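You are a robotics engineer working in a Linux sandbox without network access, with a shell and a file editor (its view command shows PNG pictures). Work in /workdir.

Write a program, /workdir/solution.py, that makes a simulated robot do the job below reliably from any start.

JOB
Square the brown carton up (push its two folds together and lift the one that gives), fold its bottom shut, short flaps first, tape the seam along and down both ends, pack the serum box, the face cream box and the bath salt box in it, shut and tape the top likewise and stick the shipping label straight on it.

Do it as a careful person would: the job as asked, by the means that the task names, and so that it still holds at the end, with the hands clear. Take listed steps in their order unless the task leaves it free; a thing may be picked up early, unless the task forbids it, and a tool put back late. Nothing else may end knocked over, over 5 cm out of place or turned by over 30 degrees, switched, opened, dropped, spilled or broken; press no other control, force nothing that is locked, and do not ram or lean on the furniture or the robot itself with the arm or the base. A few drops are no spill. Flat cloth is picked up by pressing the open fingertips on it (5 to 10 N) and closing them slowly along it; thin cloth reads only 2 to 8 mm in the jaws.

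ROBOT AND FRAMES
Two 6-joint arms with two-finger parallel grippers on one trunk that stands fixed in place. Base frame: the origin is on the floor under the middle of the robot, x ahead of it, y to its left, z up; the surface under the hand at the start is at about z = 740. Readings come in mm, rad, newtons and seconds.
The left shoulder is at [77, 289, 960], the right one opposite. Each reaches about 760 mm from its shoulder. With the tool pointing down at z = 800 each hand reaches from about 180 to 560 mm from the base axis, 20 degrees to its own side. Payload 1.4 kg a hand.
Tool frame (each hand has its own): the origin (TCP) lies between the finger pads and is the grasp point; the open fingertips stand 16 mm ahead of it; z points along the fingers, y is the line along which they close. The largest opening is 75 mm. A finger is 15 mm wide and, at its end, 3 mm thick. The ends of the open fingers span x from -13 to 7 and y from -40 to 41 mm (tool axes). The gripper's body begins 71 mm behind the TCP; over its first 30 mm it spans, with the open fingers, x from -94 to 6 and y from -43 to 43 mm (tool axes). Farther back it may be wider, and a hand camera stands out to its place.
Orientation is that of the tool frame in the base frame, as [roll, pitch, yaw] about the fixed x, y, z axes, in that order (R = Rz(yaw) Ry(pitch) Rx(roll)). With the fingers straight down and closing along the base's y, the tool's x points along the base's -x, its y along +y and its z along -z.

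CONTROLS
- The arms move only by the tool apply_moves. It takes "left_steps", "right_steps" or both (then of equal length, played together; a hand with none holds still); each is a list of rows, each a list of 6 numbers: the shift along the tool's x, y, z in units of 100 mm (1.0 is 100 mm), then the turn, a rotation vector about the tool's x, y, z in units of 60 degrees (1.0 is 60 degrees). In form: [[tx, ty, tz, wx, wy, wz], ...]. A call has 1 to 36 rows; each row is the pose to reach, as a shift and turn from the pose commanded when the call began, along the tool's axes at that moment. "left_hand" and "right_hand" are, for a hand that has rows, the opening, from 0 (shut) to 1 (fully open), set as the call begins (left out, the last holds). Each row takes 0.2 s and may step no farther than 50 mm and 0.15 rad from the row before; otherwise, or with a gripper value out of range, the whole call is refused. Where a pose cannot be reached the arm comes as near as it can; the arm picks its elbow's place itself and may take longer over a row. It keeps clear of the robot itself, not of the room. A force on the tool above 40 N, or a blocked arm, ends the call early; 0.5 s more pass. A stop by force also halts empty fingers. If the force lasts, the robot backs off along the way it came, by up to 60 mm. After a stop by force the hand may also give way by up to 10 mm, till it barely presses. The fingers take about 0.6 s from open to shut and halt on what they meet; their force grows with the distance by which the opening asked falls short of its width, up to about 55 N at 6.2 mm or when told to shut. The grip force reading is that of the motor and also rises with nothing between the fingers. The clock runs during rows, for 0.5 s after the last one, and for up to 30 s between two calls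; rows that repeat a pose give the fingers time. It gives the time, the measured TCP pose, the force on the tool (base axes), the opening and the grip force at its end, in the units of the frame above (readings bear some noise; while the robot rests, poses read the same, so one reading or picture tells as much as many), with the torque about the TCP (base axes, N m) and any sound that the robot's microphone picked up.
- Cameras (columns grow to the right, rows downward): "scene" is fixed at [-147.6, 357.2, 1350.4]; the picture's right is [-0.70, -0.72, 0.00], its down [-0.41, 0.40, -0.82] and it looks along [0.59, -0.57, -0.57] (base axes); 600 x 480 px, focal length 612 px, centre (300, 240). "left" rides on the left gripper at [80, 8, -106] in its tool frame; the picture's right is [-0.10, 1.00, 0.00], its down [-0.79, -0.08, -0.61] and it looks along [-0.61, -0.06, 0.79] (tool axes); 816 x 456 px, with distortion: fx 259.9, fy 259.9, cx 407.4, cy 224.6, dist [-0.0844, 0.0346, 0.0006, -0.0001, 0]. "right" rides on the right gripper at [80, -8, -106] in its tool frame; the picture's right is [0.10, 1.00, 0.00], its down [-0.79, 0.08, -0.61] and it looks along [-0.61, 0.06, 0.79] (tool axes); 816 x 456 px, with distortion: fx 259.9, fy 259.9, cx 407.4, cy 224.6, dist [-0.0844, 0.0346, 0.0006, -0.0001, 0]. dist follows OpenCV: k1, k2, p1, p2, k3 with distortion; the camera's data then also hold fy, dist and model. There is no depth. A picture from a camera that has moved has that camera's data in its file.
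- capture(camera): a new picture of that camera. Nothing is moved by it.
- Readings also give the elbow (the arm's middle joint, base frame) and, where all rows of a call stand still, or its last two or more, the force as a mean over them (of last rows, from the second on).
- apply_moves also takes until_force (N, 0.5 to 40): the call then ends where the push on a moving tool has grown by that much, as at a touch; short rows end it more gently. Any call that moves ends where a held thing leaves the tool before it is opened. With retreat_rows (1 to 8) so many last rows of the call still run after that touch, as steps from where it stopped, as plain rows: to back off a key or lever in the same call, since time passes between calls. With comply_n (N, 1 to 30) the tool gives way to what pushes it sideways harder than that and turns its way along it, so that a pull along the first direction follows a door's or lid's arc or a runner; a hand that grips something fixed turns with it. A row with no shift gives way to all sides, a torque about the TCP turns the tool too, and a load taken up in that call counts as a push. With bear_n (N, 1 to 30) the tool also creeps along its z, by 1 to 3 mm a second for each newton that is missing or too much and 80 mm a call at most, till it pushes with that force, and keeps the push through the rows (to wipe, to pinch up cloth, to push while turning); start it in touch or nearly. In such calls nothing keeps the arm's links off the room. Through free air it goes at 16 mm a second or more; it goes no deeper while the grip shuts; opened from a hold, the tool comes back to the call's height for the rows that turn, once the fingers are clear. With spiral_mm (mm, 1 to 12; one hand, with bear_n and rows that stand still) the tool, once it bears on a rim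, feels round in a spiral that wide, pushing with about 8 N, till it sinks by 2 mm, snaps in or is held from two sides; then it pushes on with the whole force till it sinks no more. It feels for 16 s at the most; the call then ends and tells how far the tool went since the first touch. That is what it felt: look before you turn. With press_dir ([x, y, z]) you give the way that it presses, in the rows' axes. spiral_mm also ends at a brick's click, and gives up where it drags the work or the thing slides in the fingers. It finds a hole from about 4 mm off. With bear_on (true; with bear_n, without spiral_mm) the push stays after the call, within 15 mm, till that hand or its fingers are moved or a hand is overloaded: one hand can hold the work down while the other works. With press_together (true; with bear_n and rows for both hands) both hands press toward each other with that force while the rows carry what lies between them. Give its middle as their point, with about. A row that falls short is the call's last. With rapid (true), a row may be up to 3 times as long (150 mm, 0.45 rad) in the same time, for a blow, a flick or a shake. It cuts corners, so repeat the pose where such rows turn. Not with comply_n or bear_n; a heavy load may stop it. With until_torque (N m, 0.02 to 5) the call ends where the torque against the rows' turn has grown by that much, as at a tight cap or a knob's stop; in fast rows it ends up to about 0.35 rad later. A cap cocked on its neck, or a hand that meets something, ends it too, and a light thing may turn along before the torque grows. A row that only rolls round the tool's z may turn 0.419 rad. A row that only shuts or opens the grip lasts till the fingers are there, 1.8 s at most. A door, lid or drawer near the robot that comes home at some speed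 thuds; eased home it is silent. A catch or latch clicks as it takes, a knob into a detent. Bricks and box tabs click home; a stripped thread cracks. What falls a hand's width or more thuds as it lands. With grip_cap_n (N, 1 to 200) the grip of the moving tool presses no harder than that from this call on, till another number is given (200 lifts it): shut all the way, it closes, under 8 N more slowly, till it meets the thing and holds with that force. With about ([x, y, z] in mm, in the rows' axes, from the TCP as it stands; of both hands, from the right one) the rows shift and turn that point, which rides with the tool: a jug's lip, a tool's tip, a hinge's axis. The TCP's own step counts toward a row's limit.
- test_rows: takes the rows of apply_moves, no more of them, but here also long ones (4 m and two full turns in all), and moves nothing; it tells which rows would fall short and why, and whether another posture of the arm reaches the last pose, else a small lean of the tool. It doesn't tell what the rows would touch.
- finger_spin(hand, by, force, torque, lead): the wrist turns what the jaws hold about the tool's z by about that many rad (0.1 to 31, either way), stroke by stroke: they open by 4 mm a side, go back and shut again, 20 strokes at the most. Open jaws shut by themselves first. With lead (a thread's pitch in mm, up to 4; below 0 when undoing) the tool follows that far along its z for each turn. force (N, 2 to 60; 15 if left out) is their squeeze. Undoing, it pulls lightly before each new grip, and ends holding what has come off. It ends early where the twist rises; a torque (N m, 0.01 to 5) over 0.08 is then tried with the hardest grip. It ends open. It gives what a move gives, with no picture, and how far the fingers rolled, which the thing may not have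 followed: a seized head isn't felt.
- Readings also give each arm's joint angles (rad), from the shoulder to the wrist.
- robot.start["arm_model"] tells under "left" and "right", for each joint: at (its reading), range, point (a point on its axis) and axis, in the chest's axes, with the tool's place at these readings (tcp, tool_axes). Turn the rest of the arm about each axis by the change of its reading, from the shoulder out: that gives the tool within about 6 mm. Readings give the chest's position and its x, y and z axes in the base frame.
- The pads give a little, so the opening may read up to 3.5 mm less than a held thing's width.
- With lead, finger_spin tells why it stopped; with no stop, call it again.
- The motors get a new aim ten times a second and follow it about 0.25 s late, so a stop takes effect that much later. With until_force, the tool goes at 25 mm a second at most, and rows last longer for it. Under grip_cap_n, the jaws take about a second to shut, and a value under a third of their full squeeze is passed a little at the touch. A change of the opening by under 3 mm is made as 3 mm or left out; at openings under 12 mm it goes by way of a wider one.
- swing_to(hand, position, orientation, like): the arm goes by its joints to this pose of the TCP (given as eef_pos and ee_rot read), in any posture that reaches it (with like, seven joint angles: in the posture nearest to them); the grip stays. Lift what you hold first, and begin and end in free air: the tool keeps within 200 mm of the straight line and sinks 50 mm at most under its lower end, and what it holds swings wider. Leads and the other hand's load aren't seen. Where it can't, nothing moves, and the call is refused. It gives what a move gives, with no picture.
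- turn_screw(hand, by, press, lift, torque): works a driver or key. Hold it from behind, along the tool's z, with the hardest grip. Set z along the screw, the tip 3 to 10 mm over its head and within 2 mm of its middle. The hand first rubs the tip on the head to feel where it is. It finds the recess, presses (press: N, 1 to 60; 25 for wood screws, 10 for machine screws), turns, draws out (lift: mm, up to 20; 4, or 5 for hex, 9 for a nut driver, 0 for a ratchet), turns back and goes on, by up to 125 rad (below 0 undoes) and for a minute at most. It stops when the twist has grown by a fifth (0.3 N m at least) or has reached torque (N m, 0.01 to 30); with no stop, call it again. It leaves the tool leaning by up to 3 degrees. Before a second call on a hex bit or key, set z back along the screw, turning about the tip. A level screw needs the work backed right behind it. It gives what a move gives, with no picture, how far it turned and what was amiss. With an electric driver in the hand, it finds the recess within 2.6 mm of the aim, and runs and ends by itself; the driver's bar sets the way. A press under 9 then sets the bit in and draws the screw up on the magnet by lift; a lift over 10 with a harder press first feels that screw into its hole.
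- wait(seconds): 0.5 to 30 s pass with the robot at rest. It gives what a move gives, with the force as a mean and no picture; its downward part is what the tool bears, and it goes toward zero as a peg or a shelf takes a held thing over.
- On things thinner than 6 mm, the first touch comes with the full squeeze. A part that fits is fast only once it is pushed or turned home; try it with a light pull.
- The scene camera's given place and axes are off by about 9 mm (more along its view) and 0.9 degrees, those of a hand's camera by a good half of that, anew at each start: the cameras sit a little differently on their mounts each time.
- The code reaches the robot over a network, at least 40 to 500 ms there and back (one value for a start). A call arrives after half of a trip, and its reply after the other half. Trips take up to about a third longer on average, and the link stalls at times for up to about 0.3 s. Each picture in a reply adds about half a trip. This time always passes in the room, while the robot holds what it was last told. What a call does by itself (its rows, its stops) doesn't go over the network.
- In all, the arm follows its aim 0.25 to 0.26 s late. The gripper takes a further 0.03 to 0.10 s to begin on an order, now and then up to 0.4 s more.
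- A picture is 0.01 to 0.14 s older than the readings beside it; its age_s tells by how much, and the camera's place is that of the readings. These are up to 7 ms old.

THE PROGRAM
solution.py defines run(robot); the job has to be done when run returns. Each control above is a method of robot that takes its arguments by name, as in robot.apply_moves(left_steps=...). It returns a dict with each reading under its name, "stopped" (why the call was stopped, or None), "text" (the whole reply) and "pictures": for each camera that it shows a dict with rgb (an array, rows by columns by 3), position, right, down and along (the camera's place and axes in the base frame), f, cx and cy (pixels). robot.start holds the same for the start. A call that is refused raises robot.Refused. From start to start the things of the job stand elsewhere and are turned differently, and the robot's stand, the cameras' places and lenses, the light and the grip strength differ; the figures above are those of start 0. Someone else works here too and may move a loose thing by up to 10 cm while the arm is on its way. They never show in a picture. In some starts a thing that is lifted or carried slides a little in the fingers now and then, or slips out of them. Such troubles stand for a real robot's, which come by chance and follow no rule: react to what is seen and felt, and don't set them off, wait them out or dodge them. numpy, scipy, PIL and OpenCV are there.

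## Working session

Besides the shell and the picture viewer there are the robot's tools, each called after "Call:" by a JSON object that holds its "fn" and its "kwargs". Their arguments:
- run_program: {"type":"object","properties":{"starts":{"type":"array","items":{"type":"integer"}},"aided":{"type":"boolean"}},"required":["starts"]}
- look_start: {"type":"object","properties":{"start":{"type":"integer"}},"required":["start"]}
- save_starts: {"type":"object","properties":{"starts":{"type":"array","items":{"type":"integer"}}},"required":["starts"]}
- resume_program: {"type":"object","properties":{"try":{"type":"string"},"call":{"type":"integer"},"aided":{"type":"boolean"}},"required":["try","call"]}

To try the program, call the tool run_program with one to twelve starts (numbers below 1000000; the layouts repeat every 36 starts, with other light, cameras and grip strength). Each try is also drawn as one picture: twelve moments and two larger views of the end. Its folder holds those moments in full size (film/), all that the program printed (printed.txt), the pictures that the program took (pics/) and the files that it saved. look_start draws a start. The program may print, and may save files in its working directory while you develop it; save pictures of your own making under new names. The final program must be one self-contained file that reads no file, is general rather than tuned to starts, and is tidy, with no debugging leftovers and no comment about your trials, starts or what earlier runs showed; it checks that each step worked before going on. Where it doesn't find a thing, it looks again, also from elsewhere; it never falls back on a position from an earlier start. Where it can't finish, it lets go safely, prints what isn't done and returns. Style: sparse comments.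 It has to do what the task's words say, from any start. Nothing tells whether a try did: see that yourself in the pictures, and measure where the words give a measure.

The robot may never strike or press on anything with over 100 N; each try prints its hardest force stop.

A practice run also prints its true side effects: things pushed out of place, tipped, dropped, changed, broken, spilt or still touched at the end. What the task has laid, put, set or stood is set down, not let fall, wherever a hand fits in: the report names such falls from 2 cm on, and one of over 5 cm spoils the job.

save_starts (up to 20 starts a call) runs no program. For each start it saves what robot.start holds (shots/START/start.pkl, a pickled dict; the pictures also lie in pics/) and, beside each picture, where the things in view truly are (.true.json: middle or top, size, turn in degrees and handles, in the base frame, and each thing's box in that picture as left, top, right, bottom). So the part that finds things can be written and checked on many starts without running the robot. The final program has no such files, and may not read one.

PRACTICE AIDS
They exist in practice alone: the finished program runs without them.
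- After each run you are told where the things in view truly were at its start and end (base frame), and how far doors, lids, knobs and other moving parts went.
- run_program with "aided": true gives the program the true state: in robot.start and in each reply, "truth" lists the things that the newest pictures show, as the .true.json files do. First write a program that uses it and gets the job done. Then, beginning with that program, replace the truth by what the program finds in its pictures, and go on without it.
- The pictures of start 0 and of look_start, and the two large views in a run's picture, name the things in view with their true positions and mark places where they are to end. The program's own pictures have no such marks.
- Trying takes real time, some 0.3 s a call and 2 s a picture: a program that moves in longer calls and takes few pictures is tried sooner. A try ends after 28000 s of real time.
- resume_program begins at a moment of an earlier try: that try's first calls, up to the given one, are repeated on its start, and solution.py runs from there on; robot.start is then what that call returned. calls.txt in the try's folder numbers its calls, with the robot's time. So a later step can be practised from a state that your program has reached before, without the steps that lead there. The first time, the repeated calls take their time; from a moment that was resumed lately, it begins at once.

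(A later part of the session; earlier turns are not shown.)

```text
truly, parts that move: brown carton left bottom flap turns from 90 (shut) to 0 (open) degrees: 0 at the start, 0 to 161.7 on the way, 96 at the end; brown carton front bottom flap turns from 90 (shut) to 0 (open) degrees: 0 at the start, -11.7 to 82.3 on the way, 51.3 at the end; brown carton left wall turns from 90 (shut) to 0 (open) degrees: 2 at the start, 2 to 135 on the way, 87.4 at the end; brown carton back bottom flap turns from 90 (shut) to 0 (open) degrees: 0 at the start, -23.1 to 83.3 on the way, 51.4 at the end; brown carton left top flap turns from 90 (shut) to 0 (open) degrees: 0 at the start, 0 to 2.9 on the way, 1.3 at the end; brown carton front top flap turns from 90 (shut) to 0 (open) degrees: 0 at the start, -0.3 to 2.5 on the way, 0.3 at the end; brown carton back wall turns from 90 (shut) to 0 (open) degrees: 178 at the start, 45 to 178 on the way, 92.6 at the end; brown carton right bottom flap turns from 90 (shut) to 0 (open) degrees: -0 at the start, -0 to 164.1 on the way, 97.4 at the end
calls 285 t 578.7 truth used | 0 | RETRY stopped in row 3 (left hand): the arm was blocked (hand on somet | RETRY stopped in row 3 (left hand): the arm was blocked (hand on somet | taping its bottom failed: it did not work in several tries | RETRY stopped in row 5 (right hand): the held thing left the tool; the | not done: taping its bottom, turning it upright, packing the boxes, fo

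start 5: the program ran to its end; ended at 1146 s after 472 calls; force stops 0; side effects: none; picture: runs/092_start5/film.png
truly, at the start (base frame, mm): brown carton middle [415.0, -123.0, 742.0], turned -110.0 degrees; serum box middle [307.0, 283.0, 759.0], turned 91.0 degrees; brown carton inside top [373.0, -107.0, 818.0], turned -110.0 degrees; face cream box middle [404.0, 290.0, 760.0], turned -84.0 degrees; bath salt box middle [451.0, 185.0, 756.0], turned -36.0 degrees; shipping label middle [602.0, 195.0, 815.0], turned -75.0 degrees; brown carton front bottom flap middle [332.0, -92.0, 742.0], turned to 0.0 degrees (shut 90.0, open 0.0); brown carton left bottom flap middle [348.0, -60.0, 748.0], turned to 0.0 degrees (shut 90.0, open 0.0); brown carton back bottom flap middle [280.0, -233.0, 751.0], turned to 0.0 degrees (shut 90.0, open 0.0); brown carton left wall middle [427.0, -90.0, 748.0], turned to 2.0 degrees (shut 90.0, open 0.0); brown carton back wall middle [363.0, -263.0, 751.0], turned to 178.0 degrees (shut 90.0, open 0.0); brown carton left top flap middle [507.0, -120.0, 748.0], turned to 0.0 degrees (shut 90.0, open 0.0); brown carton front top flap middle [499.0, -154.0, 742.0], turned to 0.0 degrees (shut 90.0, open 0.0); brown carton back top flap middle [446.0, -294.0, 751.0], turned to 0.0 degrees (shut 90.0, open 0.0); label feeder middle [627.0, 202.0, 777.0], turned -75.0 degrees; red tape gun middle [426.0, -466.0, 769.0], turned -7.0 degrees
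truly, at the end (base frame, mm): brown carton middle [531.0, -175.0, 792.0], turned -48.0 degrees; shipping label middle [498.0, -204.0, 845.0], turned -139.0 degrees; brown carton back top flap middle [447.0, -255.0, 843.0], turned to 90.3 degrees (shut 90.0, open 0.0); brown carton back wall middle [418.0, -280.0, 792.0], turned to 91.6 degrees (shut 90.0, open 0.0); red tape gun middle [418.0, -467.0, 769.0], turned -6.0 degrees; brown carton left top flap middle [426.0, -172.0, 839.0], turned to 90.3 degrees (shut 90.0, open 0.0); brown carton front top flap middle [502.0, -200.0, 843.0], turned to 90.3 degrees (shut 90.0, open 0.0); brown carton right wall middle [549.0, -311.0, 792.0], turned to 88.4 degrees (shut 90.0, open 0.0); brown carton left wall middle [400.0, -144.0, 792.0], turned to 88.4 degrees (shut 90.0, open 0.0); label feeder middle [627.0, 202.0, 777.0], turned -75.0 degrees; pink pyjama shorts middle [671.0, 434.0, 781.0], its own corners (two of the hem, then the upper outer ends) [[627.0, 449.0, 745.0], [635.0, 338.0, 746.0], [748.0, 334.0, 745.0], [770.0, 463.0, 747.0]], the middle of its top edge [699.0, 368.0, 745.0], 17% lying open; washing basket middle [675.0, 414.0, 780.0], turned -90.0 degrees
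truly, parts that move: brown carton front bottom flap turns from 90 (shut) to 0 (open) degrees: 0 at the start, -12.7 to 90.3 on the way, 90 at the end; brown carton left bottom flap turns from 90 (shut) to 0 (open) degrees: 0 at the start, -1.4 to 159.1 on the way, 89.7 at the end; brown carton back bottom flap turns from 90 (shut) to 0 (open) degrees: 0 at the start, -21.2 to 90.3 on the way, 90 at the end; brown carton left wall turns from 90 (shut) to 0 (open) degrees: 2 at the start, 2 to 135 on the way, 88.4 at the end; brown carton back wall turns from 90 (shut) to 0 (open) degrees: 178 at the start, 45 to 178 on the way, 91.6 at the end; brown carton left top flap turns from 90 (shut) to 0 (open) degrees: 0 at the start, -12.2 to 160.3 on the way, 90.3 at the end; brown carton front top flap turns from 90 (shut) to 0 (open) degrees: 0 at the start, -20.2 to 90.3 on the way, 90.3 at the end; brown carton back top flap turns from 90 (shut) to 0 (open) degrees: 0 at the start, -13.5 to 90.4 on the way, 90.3 at the end
calls 472 t 1146.2 truth used | 0 | RETRY the carton is not where the roller meets it | RETRY a pose is out of reach | RETRY a pose is out of reach | RETRY a pose is out of reach | done

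start 7: the program ran to its end; ended at 150 s after 88 calls; force stops 0; side effects: none; picture: runs/092_start7/film.png
truly, at the start (base frame, mm): brown carton middle [531.0, -246.0, 742.0], turned -71.0 degrees; serum box middle [405.0, 57.0, 759.0], turned -108.0 degrees; brown carton inside top [489.0, -260.0, 818.0], turned -71.0 degrees; face cream box middle [517.0, 180.0, 760.0], turned -109.0 degrees; bath salt box middle [492.0, 28.0, 756.0], turned 101.0 degrees; shipping label middle [646.0, 42.0, 815.0], turned -61.0 degrees; brown carton left bottom flap middle [440.0, -240.0, 748.0], turned to 0.0 degrees (shut 90.0, open 0.0); brown carton front bottom flap middle [447.0, -275.0, 742.0], turned to 0.0 degrees (shut 90.0, open 0.0); brown carton left wall middle [520.0, -212.0, 748.0], turned to 2.0 degrees (shut 90.0, open 0.0); brown carton left top flap middle [600.0, -185.0, 748.0], turned to 0.0 degrees (shut 90.0, open 0.0); brown carton back bottom flap middle [497.0, -416.0, 751.0], turned to 0.0 degrees (shut 90.0, open 0.0); brown carton front top flap middle [615.0, -216.0, 742.0], turned to 0.0 degrees (shut 90.0, open 0.0)
truly, at the end (base frame, mm): brown carton middle [531.0, -246.0, 742.0], turned -71.0 degrees; serum box middle [405.0, 57.0, 759.0], turned -108.0 degrees; brown carton inside top [489.0, -260.0, 818.0], turned -71.0 degrees; face cream box middle [517.0, 180.0, 760.0], turned -109.0 degrees; bath salt box middle [486.0, 66.0, 756.0], turned 90.0 degrees; shipping label middle [646.0, 42.0, 815.0], turned -61.0 degrees; brown carton front bottom flap middle [447.0, -275.0, 742.0], turned to 0.0 degrees (shut 90.0, open 0.0); brown carton left bottom flap middle [440.0, -240.0, 748.0], turned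 to 0.0 degrees (shut 90.0, open 0.0); brown carton back bottom flap middle [497.0, -416.0, 751.0], turned to 0.0 degrees (shut 90.0, open 0.0); brown carton right bottom flap middle [512.0, -448.0, 744.0], turned to -0.0 degrees (shut 90.0, open 0.0); brown carton left wall middle [520.0, -212.0, 748.0], turned to 2.0 degrees (shut 90.0, open 0.0); brown carton back wall middle [581.0, -387.0, 751.0], turned to 178.0 degrees (shut 90.0, open 0.0); red tape gun middle [523.0, -612.0, 769.0], turned -10.0 degrees; brown carton left top flap middle [600.0, -185.0, 748.0], turned to 0.0 degrees (shut 90.0, open 0.0); brown carton front top flap middle [615.0, -216.0, 742.0], turned to 0.0 degrees (shut 90.0, open 0.0); brown carton back top flap middle [664.0, -358.0, 751.0], turned to 0.0 degrees (shut 90.0, open 0.0)
truly, parts that move: brown carton left bottom flap turns from 90 (shut) to 0 (open) degrees: 0 at the start, 0 to 0 on the way, 0 at the end; brown carton front bottom flap turns from 90 (shut) to 0 (open) degrees: 0 at the start, 0 to 0 on the way, 0 at the end; brown carton left wall turns from 90 (shut) to 0 (open) degrees: 2 at the start, 2 to 2 on the way, 2 at the end; brown carton left top flap turns from 90 (shut) to 0 (open) degrees: 0 at the start, 0 to 0 on the way, 0 at the end; brown carton back bottom flap turns from 90 (shut) to 0 (open) degrees: 0 at the start, 0 to 0 on the way, 0 at the end; brown carton front top flap turns from 90 (shut) to 0 (open) degrees: 0 at the start, 0 to 0 on the way, 0 at the end; brown carton back wall turns from 90 (shut) to 0 (open) degrees: 178 at the start, 178 to 178 on the way, 178 at the end; brown carton back top flap turns from 90 (shut) to 0 (open) degrees: 0 at the start, 0 to 0 on the way, 0 at the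 end
calls 88 t 150.0 truth used | 0 | RETRY the hand cannot get there | RETRY the hand cannot get there | RETRY the hand cannot get there | squaring the carton up failed: it did not work in several tries | not done: squaring the carton up, folding its bottom shut, taping its

start 8: the program ran to its end; ended at 434 s after 211 calls; force stops 0; side effects: none; picture: runs/092_start8/film.png
truly, at the start (base frame, mm): brown carton middle [520.0, -98.0, 742.0], turned -115.0 degrees; serum box middle [376.0, 185.0, 759.0], turned 93.0 degrees; brown carton inside top [479.0, -79.0, 818.0], turned -115.0 degrees; face cream box middle [472.0, 286.0, 760.0], turned -77.0 degrees; bath salt box middle [501.0, 121.0, 756.0], turned 26.0 degrees; shipping label middle [617.0, 182.0, 815.0], turned -105.0 degrees; brown carton back bottom flap middle [375.0, -196.0, 751.0], turned to 0.0 degrees (shut 90.0, open 0.0); brown carton front bottom flap middle [439.0, -60.0, 742.0], turned to 0.0 degrees (shut 90.0, open 0.0); brown carton right bottom flap middle [363.0, -229.0, 744.0], turned to -0.0 degrees (shut 90.0, open 0.0); brown carton left bottom flap middle [458.0, -30.0, 748.0], turned to 0.0 degrees (shut 90.0, open 0.0); brown carton back wall middle [455.0, -234.0, 751.0], turned to 178.0 degrees (shut 90.0, open 0.0); brown carton right wall middle [440.0, -266.0, 744.0], turned to 2.0 degrees (shut 90.0, open 0.0); brown carton left wall middle [535.0, -67.0, 748.0], turned to 2.0 degrees (shut 90.0, open 0.0); brown carton back top flap middle [535.0, -272.0, 751.0], turned to 0.0 degrees (shut 90.0, open 0.0); brown carton right top flap middle [517.0, -302.0, 744.0], turned to -0.0 degrees (shut 90.0, open 0.0); brown carton front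 top flap middle [600.0, -137.0, 742.0], turned to 0.0 degrees (shut 90.0, open 0.0)
truly, at the end (base frame, mm): brown carton middle [405.0, -268.0, 866.0], turned -49.0 degrees; serum box middle [376.0, 185.0, 759.0], turned 93.0 degrees; brown carton inside top [463.0, -218.0, 911.0], turned -49.0 degrees; face cream box middle [472.0, 286.0, 760.0], turned -77.0 degrees; bath salt box middle [463.0, 160.0, 756.0], turned 0.0 degrees; shipping label middle [617.0, 182.0, 815.0], turned -105.0 degrees; brown carton front bottom flap middle [426.0, -250.0, 944.0], turned to 46.0 degrees (shut 90.0, open 0.0); brown carton right bottom flap middle [511.0, -274.0, 914.0], turned to 88.5 degrees (shut 90.0, open 0.0); brown carton left bottom flap middle [415.0, -162.0, 916.0], turned to 86.6 degrees (shut 90.0, open 0.0); brown carton front top flap middle [405.0, -268.0, 778.0], turned to -0.1 degrees (shut 90.0, open 0.0); brown carton right wall middle [536.0, -303.0, 866.0], turned to 90.0 degrees (shut 90.0, open 0.0); brown carton left wall middle [390.0, -133.0, 866.0], turned to 90.0 degrees (shut 90.0, open 0.0); brown carton back bottom flap middle [500.0, -185.0, 944.0], turned to 45.4 degrees (shut 90.0, open 0.0); brown carton right top flap middle [536.0, -303.0, 782.0], turned to 0.0 degrees (shut 90.0, open 0.0); brown carton left top flap middle [390.0, -134.0, 782.0], turned to 1.0 degrees (shut 90.0, open 0.0); brown carton back wall middle [521.0, -168.0, 866.0], turned to 90.0 degrees (shut 90.0, open 0.0)
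truly, parts that move: brown carton back bottom flap turns from 90 (shut) to 0 (open) degrees: 0 at the start, -13.6 to 81.7 on the way, 45.4 at the end; brown carton front bottom flap turns from 90 (shut) to 0 (open) degrees: 0 at the start, -14.6 to 82.1 on the way, 46 at the end; brown carton right bottom flap turns from 90 (shut) to 0 (open) degrees: -0 at the start, -0 to 161 on the way, 88.5 at the end; brown carton left bottom flap turns from 90 (shut) to 0 (open) degrees: 0 at the start, 0 to 155.5 on the way, 86.6 at the end; brown carton back wall turns from 90 (shut) to 0 (open) degrees: 178 at the start, 45 to 178 on the way, 90 at the end; brown carton right wall turns from 90 (shut) to 0 (open) degrees: 2 at the start, 2 to 135 on the way, 90 at the end; brown carton left wall turns from 90 (shut) to 0 (open) degrees: 2 at the start, 2 to 135 on the way, 90 at the end; brown carton back top flap turns from 90 (shut) to 0 (open) degrees: 0 at the start, 0 to 1.4 on the way, 1.2 at the end
calls 211 t 434.3 truth used | 0 | RETRY stopped in row 2 (right hand): the arm was blocked; the commande | RETRY stopped in row 3 (right hand): the arm was blocked; the commande | RETRY stopped in row 34 (right hand): the arm was blocked (forearm on  | taping its bottom failed: it did not work in several tries | not done: taping its bottom, turning it upright, packing the boxes, fo

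start 9: the program ran to its end; ended at 1120 s after 495 calls; force stops 0; side effects: none; picture: runs/092_start9/film.png
truly, at the start (base frame, mm): serum box middle [347.0, 237.0, 759.0], turned -84.0 degrees; brown carton inside top [475.0, -135.0, 818.0], turned -79.0 degrees; face cream box middle [484.0, 285.0, 760.0], turned -66.0 degrees; bath salt box middle [449.0, 166.0, 756.0], turned 58.0 degrees; shipping label middle [617.0, 127.0, 815.0], turned -56.0 degrees; brown carton left bottom flap middle [429.0, -109.0, 748.0], turned to 0.0 degrees (shut 90.0, open 0.0); brown carton front bottom flap middle [432.0, -144.0, 742.0], turned to 0.0 degrees (shut 90.0, open 0.0); brown carton left wall middle [512.0, -92.0, 748.0], turned to 2.0 degrees (shut 90.0, open 0.0); brown carton back bottom flap middle [460.0, -291.0, 751.0], turned to 0.0 degrees (shut 90.0, open 0.0); brown carton right bottom flap middle [471.0, -325.0, 744.0], turned to -0.0 degrees (shut 90.0, open 0.0); brown carton back wall middle [548.0, -274.0, 751.0], turned to 178.0 degrees (shut 90.0, open 0.0); brown carton left top flap middle [595.0, -76.0, 748.0], turned to 0.0 degrees (shut 90.0, open 0.0); brown carton front top flap middle [606.0, -110.0, 742.0], turned to 0.0 degrees (shut 90.0, open 0.0); label feeder middle [639.0, 141.0, 777.0], turned -56.0 degrees; brown carton back top flap middle [635.0, -257.0, 751.0], turned to 0.0 degrees (shut 90.0, open 0.0)
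truly, at the end (base frame, mm): brown carton middle [534.0, -178.0, 792.0], turned -51.0 degrees; shipping label middle [617.0, 127.0, 815.0], turned -56.0 degrees; brown carton back top flap middle [448.0, -255.0, 843.0], turned to 90.3 degrees (shut 90.0, open 0.0); brown carton back wall middle [419.0, -279.0, 792.0], turned to 92.6 degrees (shut 90.0, open 0.0); brown carton right top flap middle [521.0, -287.0, 838.0], turned to 91.0 degrees (shut 90.0, open 0.0); brown carton left top flap middle [431.0, -170.0, 837.0], turned to 93.5 degrees (shut 90.0, open 0.0); brown carton front top flap middle [504.0, -202.0, 843.0], turned to 90.4 degrees (shut 90.0, open 0.0); brown carton back bottom flap middle [448.0, -255.0, 742.0], turned to 90.0 degrees (shut 90.0, open 0.0); brown carton right wall middle [547.0, -315.0, 792.0], turned to 87.4 degrees (shut 90.0, open 0.0); brown carton left wall middle [406.0, -142.0, 792.0], turned to 87.4 degrees (shut 90.0, open 0.0); red tape gun middle [517.0, -487.0, 769.0], turned 15.0 degrees
truly, parts that move: brown carton left bottom flap turns from 90 (shut) to 0 (open) degrees: 0 at the start, 0 to 161.4 on the way, 89.7 at the end; brown carton front bottom flap turns from 90 (shut) to 0 (open) degrees: 0 at the start, -14.7 to 90.4 on the way, 90 at the end; brown carton left wall turns from 90 (shut) to 0 (open) degrees: 2 at the start, 2 to 135 on the way, 87.4 at the end; brown carton back bottom flap turns from 90 (shut) to 0 (open) degrees: 0 at the start, -14.6 to 90.4 on the way, 90 at the end; brown carton right bottom flap turns from 90 (shut) to 0 (open) degrees: -0 at the start, -0 to 160.7 on the way, 89.7 at the end; brown carton back wall turns from 90 (shut) to 0 (open) degrees: 178 at the start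, 45 to 178 on the way, 92.6 at the end; brown carton left top flap turns from 90 (shut) to 0 (open) degrees: 0 at the start, -14.1 to 165.7 on the way, 93.5 at the end; brown carton front top flap turns from 90 (shut) to 0 (open) degrees: 0 at the start, -20.4 to 90.4 on the way, 90.4 at the end
calls 493 t 1120.1 truth used | 0 | RETRY a pose is out of reach | RETRY a pose is out of reach | RETRY a pose is out of reach | sticking the label on failed: it did not work in several tries | not done: sticking the label on

start 11: the program ran to its end; ended at 912 s after 400 calls; force stops 0; side effects: none; picture: runs/092_start11/film.png
truly, at the start (base frame, mm): brown carton middle [468.0, -340.0, 742.0], turned -116.0 degrees; serum box middle [324.0, 59.0, 759.0], turned 73.0 degrees; brown carton inside top [427.0, -321.0, 818.0], turned -116.0 degrees; face cream box middle [434.0, 89.0, 760.0], turned -93.0 degrees; bath salt box middle [380.0, -77.0, 756.0], turned 102.0 degrees; shipping label middle [607.0, -38.0, 815.0], turned -77.0 degrees; brown carton front bottom flap middle [387.0, -302.0, 742.0], turned to 0.0 degrees (shut 90.0, open 0.0); brown carton back bottom flap middle [323.0, -437.0, 751.0], turned to 0.0 degrees (shut 90.0, open 0.0); brown carton left bottom flap middle [406.0, -272.0, 748.0], turned to 0.0 degrees (shut 90.0, open 0.0); brown carton back wall middle [403.0, -475.0, 751.0], turned to 178.0 degrees (shut 90.0, open 0.0); brown carton left wall middle [483.0, -308.0, 748.0], turned to 2.0 degrees (shut 90.0, open 0.0); brown carton front top flap middle [548.0, -378.0, 742.0], turned to 0.0 degrees (shut 90.0, open 0.0); brown carton back top flap middle [483.0, -514.0, 751.0], turned to 0.0 degrees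 (shut 90.0, open 0.0); brown carton left top flap middle [559.0, -345.0, 748.0], turned to 0.0 degrees (shut 90.0, open 0.0); face oil bottle middle [650.0, 455.0, 777.0], turned -90.0 degrees; wrapped face soap middle [645.0, 540.0, 759.0], turned -90.0 degrees
truly, at the end (base frame, mm): brown carton middle [516.0, -169.0, 792.0], turned -47.0 degrees; shipping label middle [487.0, -202.0, 845.0], turned -137.0 degrees; brown carton back top flap middle [434.0, -250.0, 843.0], turned to 90.4 degrees (shut 90.0, open 0.0); brown carton back wall middle [406.0, -276.0, 792.0], turned to 91.5 degrees (shut 90.0, open 0.0); brown carton right top flap middle [511.0, -277.0, 837.0], turned to 92.6 degrees (shut 90.0, open 0.0); brown carton left top flap middle [412.0, -168.0, 838.0], turned to 91.4 degrees (shut 90.0, open 0.0); brown carton front top flap middle [488.0, -195.0, 843.0], turned to 90.4 degrees (shut 90.0, open 0.0); brown carton left wall middle [385.0, -141.0, 792.0], turned to 88.5 degrees (shut 90.0, open 0.0); brown carton right wall middle [537.0, -305.0, 792.0], turned to 88.5 degrees (shut 90.0, open 0.0); face oil bottle middle [650.0, 455.0, 777.0], turned -90.0 degrees; wrapped face soap middle [645.0, 540.0, 759.0], turned -90.0 degrees; red tape gun middle [499.0, -698.0, 769.0], turned 15.0 degrees; pink pyjama shorts middle [671.0, 234.0, 781.0], its own corners (two of the hem, then the upper outer ends) [[627.0, 249.0, 745.0], [635.0, 138.0, 746.0], [748.0, 134.0, 745.0], [770.0, 263.0, 747.0]], the middle of its top edge [699.0, 168.0, 745.0], 17% lying open
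truly, parts that move: brown carton front bottom flap turns from 90 (shut) to 0 (open) degrees: 0 at the start, -12.3 to 90.3 on the way, 90 at the end; brown carton back bottom flap turns from 90 (shut) to 0 (open) degrees: 0 at the start, -15.4 to 90.3 on the way, 90 at the end; brown carton left bottom flap turns from 90 (shut) to 0 (open) degrees: 0 at the start, -0.9 to 163 on the way, 89.7 at the end; brown carton back wall turns from 90 (shut) to 0 (open) degrees: 178 at the start, 45 to 178 on the way, 91.5 at the end; brown carton left wall turns from 90 (shut) to 0 (open) degrees: 2 at the start, 2 to 135 on the way, 88.5 at the end; brown carton front top flap turns from 90 (shut) to 0 (open) degrees: 0 at the start, -19.5 to 90.4 on the way, 90.4 at the end; brown carton back top flap turns from 90 (shut) to 0 (open) degrees: 0 at the start, -12.9 to 90.4 on the way, 90.4 at the end; brown carton left top flap turns from 90 (shut) to 0 (open) degrees: 0 at the start, -6 to 160 on the way, 91.4 at the end
calls 400 t 911.6 truth used | 0 | RETRY a pose is out of reach | RETRY a pose is out of reach | done

start 17: the program ran to its end; ended at 1240 s after 523 calls; force stops 0; side effects: none; picture: runs/092_start17/film.png
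truly, at the start (base frame, mm): brown carton middle [457.0, -237.0, 742.0], turned -59.0 degrees; serum box middle [391.0, 189.0, 759.0], turned 104.0 degrees; brown carton inside top [419.0, -260.0, 818.0], turned -59.0 degrees; face cream box middle [471.0, 187.0, 760.0], turned -85.0 degrees; bath salt box middle [507.0, 77.0, 756.0], turned 80.0 degrees; shipping label middle [635.0, 59.0, 815.0], turned -66.0 degrees; brown carton left bottom flap middle [366.0, -251.0, 748.0], turned to 0.0 degrees (shut 90.0, open 0.0); brown carton front bottom flap middle [381.0, -283.0, 742.0], turned to 0.0 degrees (shut 90.0, open 0.0); brown carton left wall middle [439.0, -207.0, 748.0], turned to 2.0 degrees (shut 90.0, open 0.0); brown carton left top flap middle [511.0, -163.0, 748.0], turned to 0.0 degrees (shut 90.0, open 0.0); brown carton back bottom flap middle [458.0, -412.0, 751.0], turned to 0.0 degrees (shut 90.0, open 0.0); brown carton front top flap middle [533.0, -191.0, 742.0], turned to 0.0 degrees (shut 90.0, open 0.0); brown carton back wall middle [534.0, -366.0, 751.0], turned to 178.0 degrees (shut 90.0, open 0.0); brown carton back top flap middle [610.0, -320.0, 751.0], turned to 0.0 degrees (shut 90.0, open 0.0)
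truly, at the end (base frame, mm): brown carton middle [527.0, -161.0, 792.0], turned -48.0 degrees; shipping label middle [498.0, -194.0, 845.0], turned -138.0 degrees; brown carton back top flap middle [446.0, -244.0, 843.0], turned to 90.3 degrees (shut 90.0, open 0.0); brown carton back wall middle [418.0, -269.0, 792.0], turned to 92.5 degrees (shut 90.0, open 0.0); brown carton right top flap middle [521.0, -271.0, 837.0], turned to 93.1 degrees (shut 90.0, open 0.0); brown carton left top flap middle [424.0, -160.0, 839.0], turned to 90.4 degrees (shut 90.0, open 0.0); brown carton front top flap middle [499.0, -187.0, 843.0], turned to 90.3 degrees (shut 90.0, open 0.0); brown carton right wall middle [548.0, -298.0, 792.0], turned to 87.5 degrees (shut 90.0, open 0.0); brown carton left wall middle [397.0, -133.0, 792.0], turned to 87.5 degrees (shut 90.0, open 0.0); red tape gun middle [499.0, -599.0, 769.0], turned 28.0 degrees
truly, parts that move: brown carton left bottom flap turns from 90 (shut) to 0 (open) degrees: 0 at the start, -0.5 to 158.5 on the way, 89.7 at the end; brown carton front bottom flap turns from 90 (shut) to 0 (open) degrees: 0 at the start, -13.1 to 90.3 on the way, 90 at the end; brown carton left wall turns from 90 (shut) to 0 (open) degrees: 2 at the start, 2 to 135 on the way, 87.5 at the end; brown carton left top flap turns from 90 (shut) to 0 (open) degrees: 0 at the start, -10.3 to 161.7 on the way, 90.4 at the end; brown carton back bottom flap turns from 90 (shut) to 0 (open) degrees: 0 at the start, -21.4 to 90.3 on the way, 90 at the end; brown carton front top flap turns from 90 (shut) to 0 (open) degrees: 0 at the start, -18.9 to 90.3 on the way, 90.3 at the end; brown carton back wall turns from 90 (shut) to 0 (open)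 degrees: 178 at the start, 45 to 178 on the way, 92.5 at the end; brown carton back top flap turns from 90 (shut) to 0 (open) degrees: 0 at the start, -12.9 to 90.4 on the way, 90.3 at the end
calls 523 t 1240.1 truth used | 0 | RETRY stopped in row 3 (left hand): the arm was blocked (hand on somet | RETRY stopped in row 3 (left hand): the arm was blocked (hand on somet | RETRY stopped in row 5 (right hand): the held thing left the tool; the | RETRY stopped in row 20 (right hand): the arm was blocked; the command | done

start 23: the program ran to its end; ended at 577 s after 265 calls; force stops 1, the hardest at 40 N; side effects: none; picture: runs/092_start23/film.png
truly, at the start (base frame, mm): brown carton middle [335.0, -254.0, 742.0], turned -57.0 degrees; serum box middle [238.0, 44.0, 759.0], turned -89.0 degrees; brown carton inside top [298.0, -278.0, 818.0], turned -57.0 degrees; face cream box middle [399.0, 90.0, 760.0], turned -87.0 degrees; bath salt box middle [406.0, -37.0, 756.0], turned 45.0 degrees; shipping label middle [530.0, -1.0, 815.0], turned -69.0 degrees; brown carton left wall middle [316.0, -225.0, 748.0], turned to 2.0 degrees (shut 90.0, open 0.0); brown carton back wall middle [416.0, -380.0, 751.0], turned to 178.0 degrees (shut 90.0, open 0.0); brown carton front bottom flap middle [260.0, -302.0, 742.0], turned to 0.0 degrees (shut 90.0, open 0.0); brown carton front top flap middle [410.0, -206.0, 742.0], turned to 0.0 degrees (shut 90.0, open 0.0); brown carton left bottom flap middle [245.0, -271.0, 748.0], turned to 0.0 degrees (shut 90.0, open 0.0); brown carton left top flap middle [387.0, -179.0, 748.0], turned to 0.0 degrees (shut 90.0, open 0.0); brown carton back bottom flap middle [341.0, -428.0, 751.0],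 turned to 0.0 degrees (shut 90.0, open 0.0); brown carton back top flap middle [491.0, -332.0, 751.0], turned to 0.0 degrees (shut 90.0, open 0.0); face oil bottle middle [600.0, 455.0, 777.0], turned -90.0 degrees; wrapped face soap middle [595.0, 540.0, 759.0], turned -90.0 degrees
truly, at the end (base frame, mm): brown carton middle [379.0, -288.0, 866.0], turned -50.0 degrees; serum box middle [238.0, 44.0, 759.0], turned -89.0 degrees; brown carton inside top [437.0, -238.0, 911.0], turned -50.0 degrees; face cream box middle [399.0, 90.0, 760.0], turned -87.0 degrees; bath salt box middle [345.0, -15.0, 756.0], turned 180.0 degrees; shipping label middle [530.0, -1.0, 815.0], turned -69.0 degrees; brown carton front bottom flap middle [401.0, -269.0, 941.0], turned to 51.7 degrees (shut 90.0, open 0.0); brown carton right bottom flap middle [488.0, -296.0, 908.0], turned to 97.4 degrees (shut 90.0, open 0.0); brown carton left bottom flap middle [390.0, -185.0, 910.0], turned to 95.4 degrees (shut 90.0, open 0.0); brown carton front top flap middle [379.0, -288.0, 778.0], turned to 0.8 degrees (shut 90.0, open 0.0); brown carton back bottom flap middle [477.0, -213.0, 941.0], turned to 51.7 degrees (shut 90.0, open 0.0); brown carton right wall middle [512.0, -326.0, 866.0], turned to 87.4 degrees (shut 90.0, open 0.0); brown carton left wall middle [367.0, -155.0, 866.0], turned to 87.4 degrees (shut 90.0, open 0.0); brown carton back wall middle [500.0, -193.0, 866.0], turned to 92.6 degrees (shut 90.0, open 0.0); brown carton right top flap middle [512.0, -326.0, 782.0], turned to -0.0 degrees (shut 90.0, open 0.0); brown carton left top flap middle [366.0, -155.0, 782.0], turned to -1.2 degrees (shut 90.0, open 0.0)
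truly, parts that move: brown carton left wall turns from 90 (shut) to 0 (open) degrees: 2 at the start, 2 to 135 on the way, 87.4 at the end; brown carton back wall turns from 90 (shut) to 0 (open) degrees: 178 at the start, 45 to 178 on the way, 92.6 at the end; brown carton front bottom flap turns from 90 (shut) to 0 (open) degrees: 0 at the start, -14.1 to 82.8 on the way, 51.7 at the end; brown carton front top flap turns from 90 (shut) to 0 (open) degrees: 0 at the start, 0 to 11.7 on the way, 0.8 at the end; brown carton left bottom flap turns from 90 (shut) to 0 (open) degrees: 0 at the start, -1.5 to 161.7 on the way, 95.4 at the end; brown carton left top flap turns from 90 (shut) to 0 (open) degrees: 0 at the start, -1.3 to 1.5 on the way, -1.2 at the end; brown carton back bottom flap turns from 90 (shut) to 0 (open) degrees: 0 at the start, -13.1 to 83.2 on the way, 51.7 at the end; brown carton back top flap turns from 90 (shut) to 0 (open) degrees: 0 at the start, -1 to 1.3 on the way, 1.3 at the end
calls 265 t 576.4 truth used | 0 | RETRY stopped in row 3 (left hand): the arm was blocked (hand on somet | RETRY stopped in row 3 (left hand): the arm was blocked (hand on somet | RETRY stopped in row 3 (left hand): the arm was blocked (hand on somet | taping its bottom failed: it did not work in several tries | not done: taping its bottom, turning it upright, packing the boxes, fo

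start 30: the program ran to its end; ended at 232 s after 109 calls; force stops 0; side effects: carton front bottom is still touched; picture: runs/092_start30/film.png
truly, at the start (base frame, mm): brown carton middle [394.0, -6.0, 742.0], turned -91.0 degrees; serum box middle [321.0, 291.0, 759.0], turned 89.0 degrees; brown carton inside top [350.0, -5.0, 818.0], turned -91.0 degrees; face cream box middle [415.0, 295.0, 760.0], turned -89.0 degrees; bath salt box middle [412.0, 183.0, 756.0], turned 152.0 degrees; shipping label middle [576.0, 180.0, 815.0], turned -110.0 degrees; brown carton front bottom flap middle [305.0, -4.0, 742.0], turned to 0.0 degrees (shut 90.0, open 0.0); brown carton left bottom flap middle [310.0, 31.0, 748.0], turned to 0.0 degrees (shut 90.0, open 0.0); brown carton back bottom flap middle [302.0, -154.0, 751.0], turned to 0.0 degrees (shut 90.0, open 0.0); brown carton right bottom flap middle [305.0, -189.0, 744.0], turned to -0.0 degrees (shut 90.0, open 0.0); brown carton left wall middle [395.0, 29.0, 748.0], turned to 2.0 degrees (shut 90.0, open 0.0); brown carton back wall middle [391.0, -156.0, 751.0], turned to 178.0 degrees (shut 90.0, open 0.0); brown carton right wall middle [390.0, -191.0, 744.0], turned to 2.0 degrees (shut 90.0, open 0.0); brown carton front top flap middle [483.0, -8.0, 742.0], turned to 0.0 degrees (shut 90.0, open 0.0); brown carton left top flap middle [480.0, 27.0, 748.0], turned to 0.0 degrees (shut 90.0, open 0.0); brown carton back top flap middle [480.0, -158.0, 751.0], turned to 0.0 degrees (shut 90.0, open 0.0)
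truly, at the end (base frame, mm): brown carton middle [297.0, -257.0, 816.0], turned -62.0 degrees; serum box middle [321.0, 291.0, 759.0], turned 89.0 degrees; brown carton inside top [281.0, -324.0, 872.0], turned -62.0 degrees; face cream box middle [415.0, 295.0, 760.0], turned -89.0 degrees; bath salt box middle [416.0, 404.0, 756.0], turned -180.0 degrees; shipping label middle [576.0, 180.0, 815.0], turned -110.0 degrees; brown carton back bottom flap middle [285.0, -425.0, 882.0], turned to -6.6 degrees (shut 90.0, open 0.0); brown carton back wall middle [362.0, -381.0, 879.0], turned to 113.7 degrees (shut 90.0, open 0.0); brown carton left bottom flap middle [216.0, -287.0, 924.0], turned to -0.5 degrees (shut 90.0, open 0.0); brown carton left wall middle [291.0, -247.0, 924.0], turned to 66.3 degrees (shut 90.0, open 0.0); brown carton back top flap middle [440.0, -340.0, 879.0], turned to 0.0 degrees (shut 90.0, open 0.0); brown carton front bottom flap middle [218.0, -299.0, 817.0], turned to 1.3 degrees (shut 90.0, open 0.0); brown carton left top flap middle [366.0, -208.0, 924.0], turned to 0.4 degrees (shut 90.0, open 0.0); brown carton right bottom flap middle [292.0, -430.0, 772.0], turned to 1.1 degrees (shut 90.0, open 0.0); brown carton right wall middle [367.0, -391.0, 771.0], turned to 66.3 degrees (shut 90.0, open 0.0); brown carton front top flap middle [375.0, -216.0, 817.0], turned to 1.2 degrees (shut 90.0, open 0.0)
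truly, parts that move: brown carton front bottom flap turns from 90 (shut) to 0 (open) degrees: 0 at the start, 0 to 1.4 on the way, 1.3 at the end; brown carton left bottom flap turns from 90 (shut) to 0 (open) degrees: 0 at the start, -0.8 to 0 on the way, -0.5 at the end; brown carton back bottom flap turns from 90 (shut) to 0 (open) degrees: 0 at the start, -20.6 to 0.4 on the way, -6.6 at the end; brown carton right bottom flap turns from 90 (shut) to 0 (open) degrees: -0 at the start, -0.1 to 1.3 on the way, 1.1 at the end; brown carton left wall turns from 90 (shut) to 0 (open) degrees: 2 at the start, 2 to 135 on the way, 66.3 at the end; brown carton back wall turns from 90 (shut) to 0 (open) degrees: 178 at the start, 45 to 178 on the way, 113.7 at the end; brown carton right wall turns from 90 (shut) to 0 (open) degrees: 2 at the start, 2 to 135 on the way, 66.3 at the end; brown carton front top flap turns from 90 (shut) to 0 (open) degrees: 0 at the start, 0 to 11.2 on the way, 1.2 at the end
calls 109 t 232.4 truth used | 0 | squaring the carton up failed: the carton is not to be seen | not done: squaring the carton up, folding its bottom shut, taping its

start 32: the program ran to its end; ended at 1185 s after 582 calls; force stops 1, the hardest at 40 N; side effects: none; picture: runs/092_start32/film.png
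truly, at the start (base frame, mm): serum box middle [446.0, 137.0, 759.0], turned -79.0 degrees; brown carton inside top [510.0, -87.0, 818.0], turned -108.0 degrees; face cream box middle [520.0, 235.0, 760.0], turned -90.0 degrees; bath salt box middle [552.0, 143.0, 756.0], turned -25.0 degrees; shipping label middle [649.0, 160.0, 815.0], turned -90.0 degrees; brown carton back bottom flap middle [422.0, -216.0, 751.0], turned to 0.0 degrees (shut 90.0, open 0.0); brown carton front bottom flap middle [468.0, -73.0, 742.0], turned to 0.0 degrees (shut 90.0, open 0.0); brown carton left bottom flap middle [482.0, -41.0, 748.0], turned to 0.0 degrees (shut 90.0, open 0.0); brown carton right bottom flap middle [415.0, -251.0, 744.0], turned to -0.0 degrees (shut 90.0, open 0.0); brown carton back wall middle [506.0, -243.0, 751.0], turned to 178.0 degrees (shut 90.0, open 0.0); brown carton left wall middle [563.0, -67.0, 748.0], turned to 2.0 degrees (shut 90.0, open 0.0); brown carton right wall middle [496.0, -277.0, 744.0], turned to 2.0 degrees (shut 90.0, open 0.0); brown carton back top flap middle [591.0, -270.0, 751.0], turned to 0.0 degrees (shut 90.0, open 0.0); label feeder middle [675.0, 160.0, 777.0], turned -90.0 degrees; brown carton front top flap middle [637.0, -127.0, 742.0], turned to 0.0 degrees (shut 90.0, open 0.0); brown carton left top flap middle [644.0, -93.0, 748.0], turned to 0.0 degrees (shut 90.0, open 0.0)
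truly, at the end (base frame, mm): brown carton middle [543.0, -146.0, 792.0], turned -39.0 degrees; shipping label middle [522.0, -180.0, 845.0], turned -130.0 degrees; brown carton back top flap middle [475.0, -239.0, 843.0], turned to 90.3 degrees (shut 90.0, open 0.0); brown carton back wall middle [451.0, -269.0, 792.0], turned to 92.5 degrees (shut 90.0, open 0.0); brown carton left top flap middle [441.0, -160.0, 838.0], turned to 91.3 degrees (shut 90.0, open 0.0); brown carton right top flap middle [553.0, -255.0, 839.0], turned to 90.0 degrees (shut 90.0, open 0.0); brown carton left wall middle [410.0, -137.0, 792.0], turned to 87.5 degrees (shut 90.0, open 0.0); brown carton front top flap middle [519.0, -176.0, 843.0], turned to 90.2 degrees (shut 90.0, open 0.0); brown carton right wall middle [584.0, -278.0, 792.0], turned to 87.5 degrees (shut 90.0, open 0.0); red tape gun middle [536.0, -521.0, 769.0], turned -1.0 degrees
truly, parts that move: brown carton back bottom flap turns from 90 (shut) to 0 (open) degrees: 0 at the start, -15.8 to 90.4 on the way, 90 at the end; brown carton front bottom flap turns from 90 (shut) to 0 (open) degrees: 0 at the start, -13.9 to 90.4 on the way, 90 at the end; brown carton left bottom flap turns from 90 (shut) to 0 (open) degrees: 0 at the start, 0 to 159.6 on the way, 89.7 at the end; brown carton right bottom flap turns from 90 (shut) to 0 (open) degrees: -0 at the start, -0.1 to 162.8 on the way, 89.7 at the end; brown carton back wall turns from 90 (shut) to 0 (open) degrees: 178 at the start, 45 to 178 on the way, 92.5 at the end; brown carton left wall turns from 90 (shut) to 0 (open) degrees: 2 at the start, 2 to 135 on the way, 87.5 at the end; brown carton right wall turns from 90 (shut) to 0 (open) degrees: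 2 at the start, 2 to 135 on the way, 87.5 at the end; brown carton back top flap turns from 90 (shut) to 0 (open) degrees: 0 at the start, -15.3 to 90.4 on the way, 90.3 at the end
calls 582 t 1185.0 truth used | 0 | RETRY stopped in row 1 (left hand): the held thing left the tool; the  | RETRY stopped in row 1 (left hand): the held thing left the tool; the  | RETRY stopped in row 2 (right hand): the force on the tool passed its  | RETRY stopped in row 3 (left hand): the arm was blocked (hand on somet | done
```

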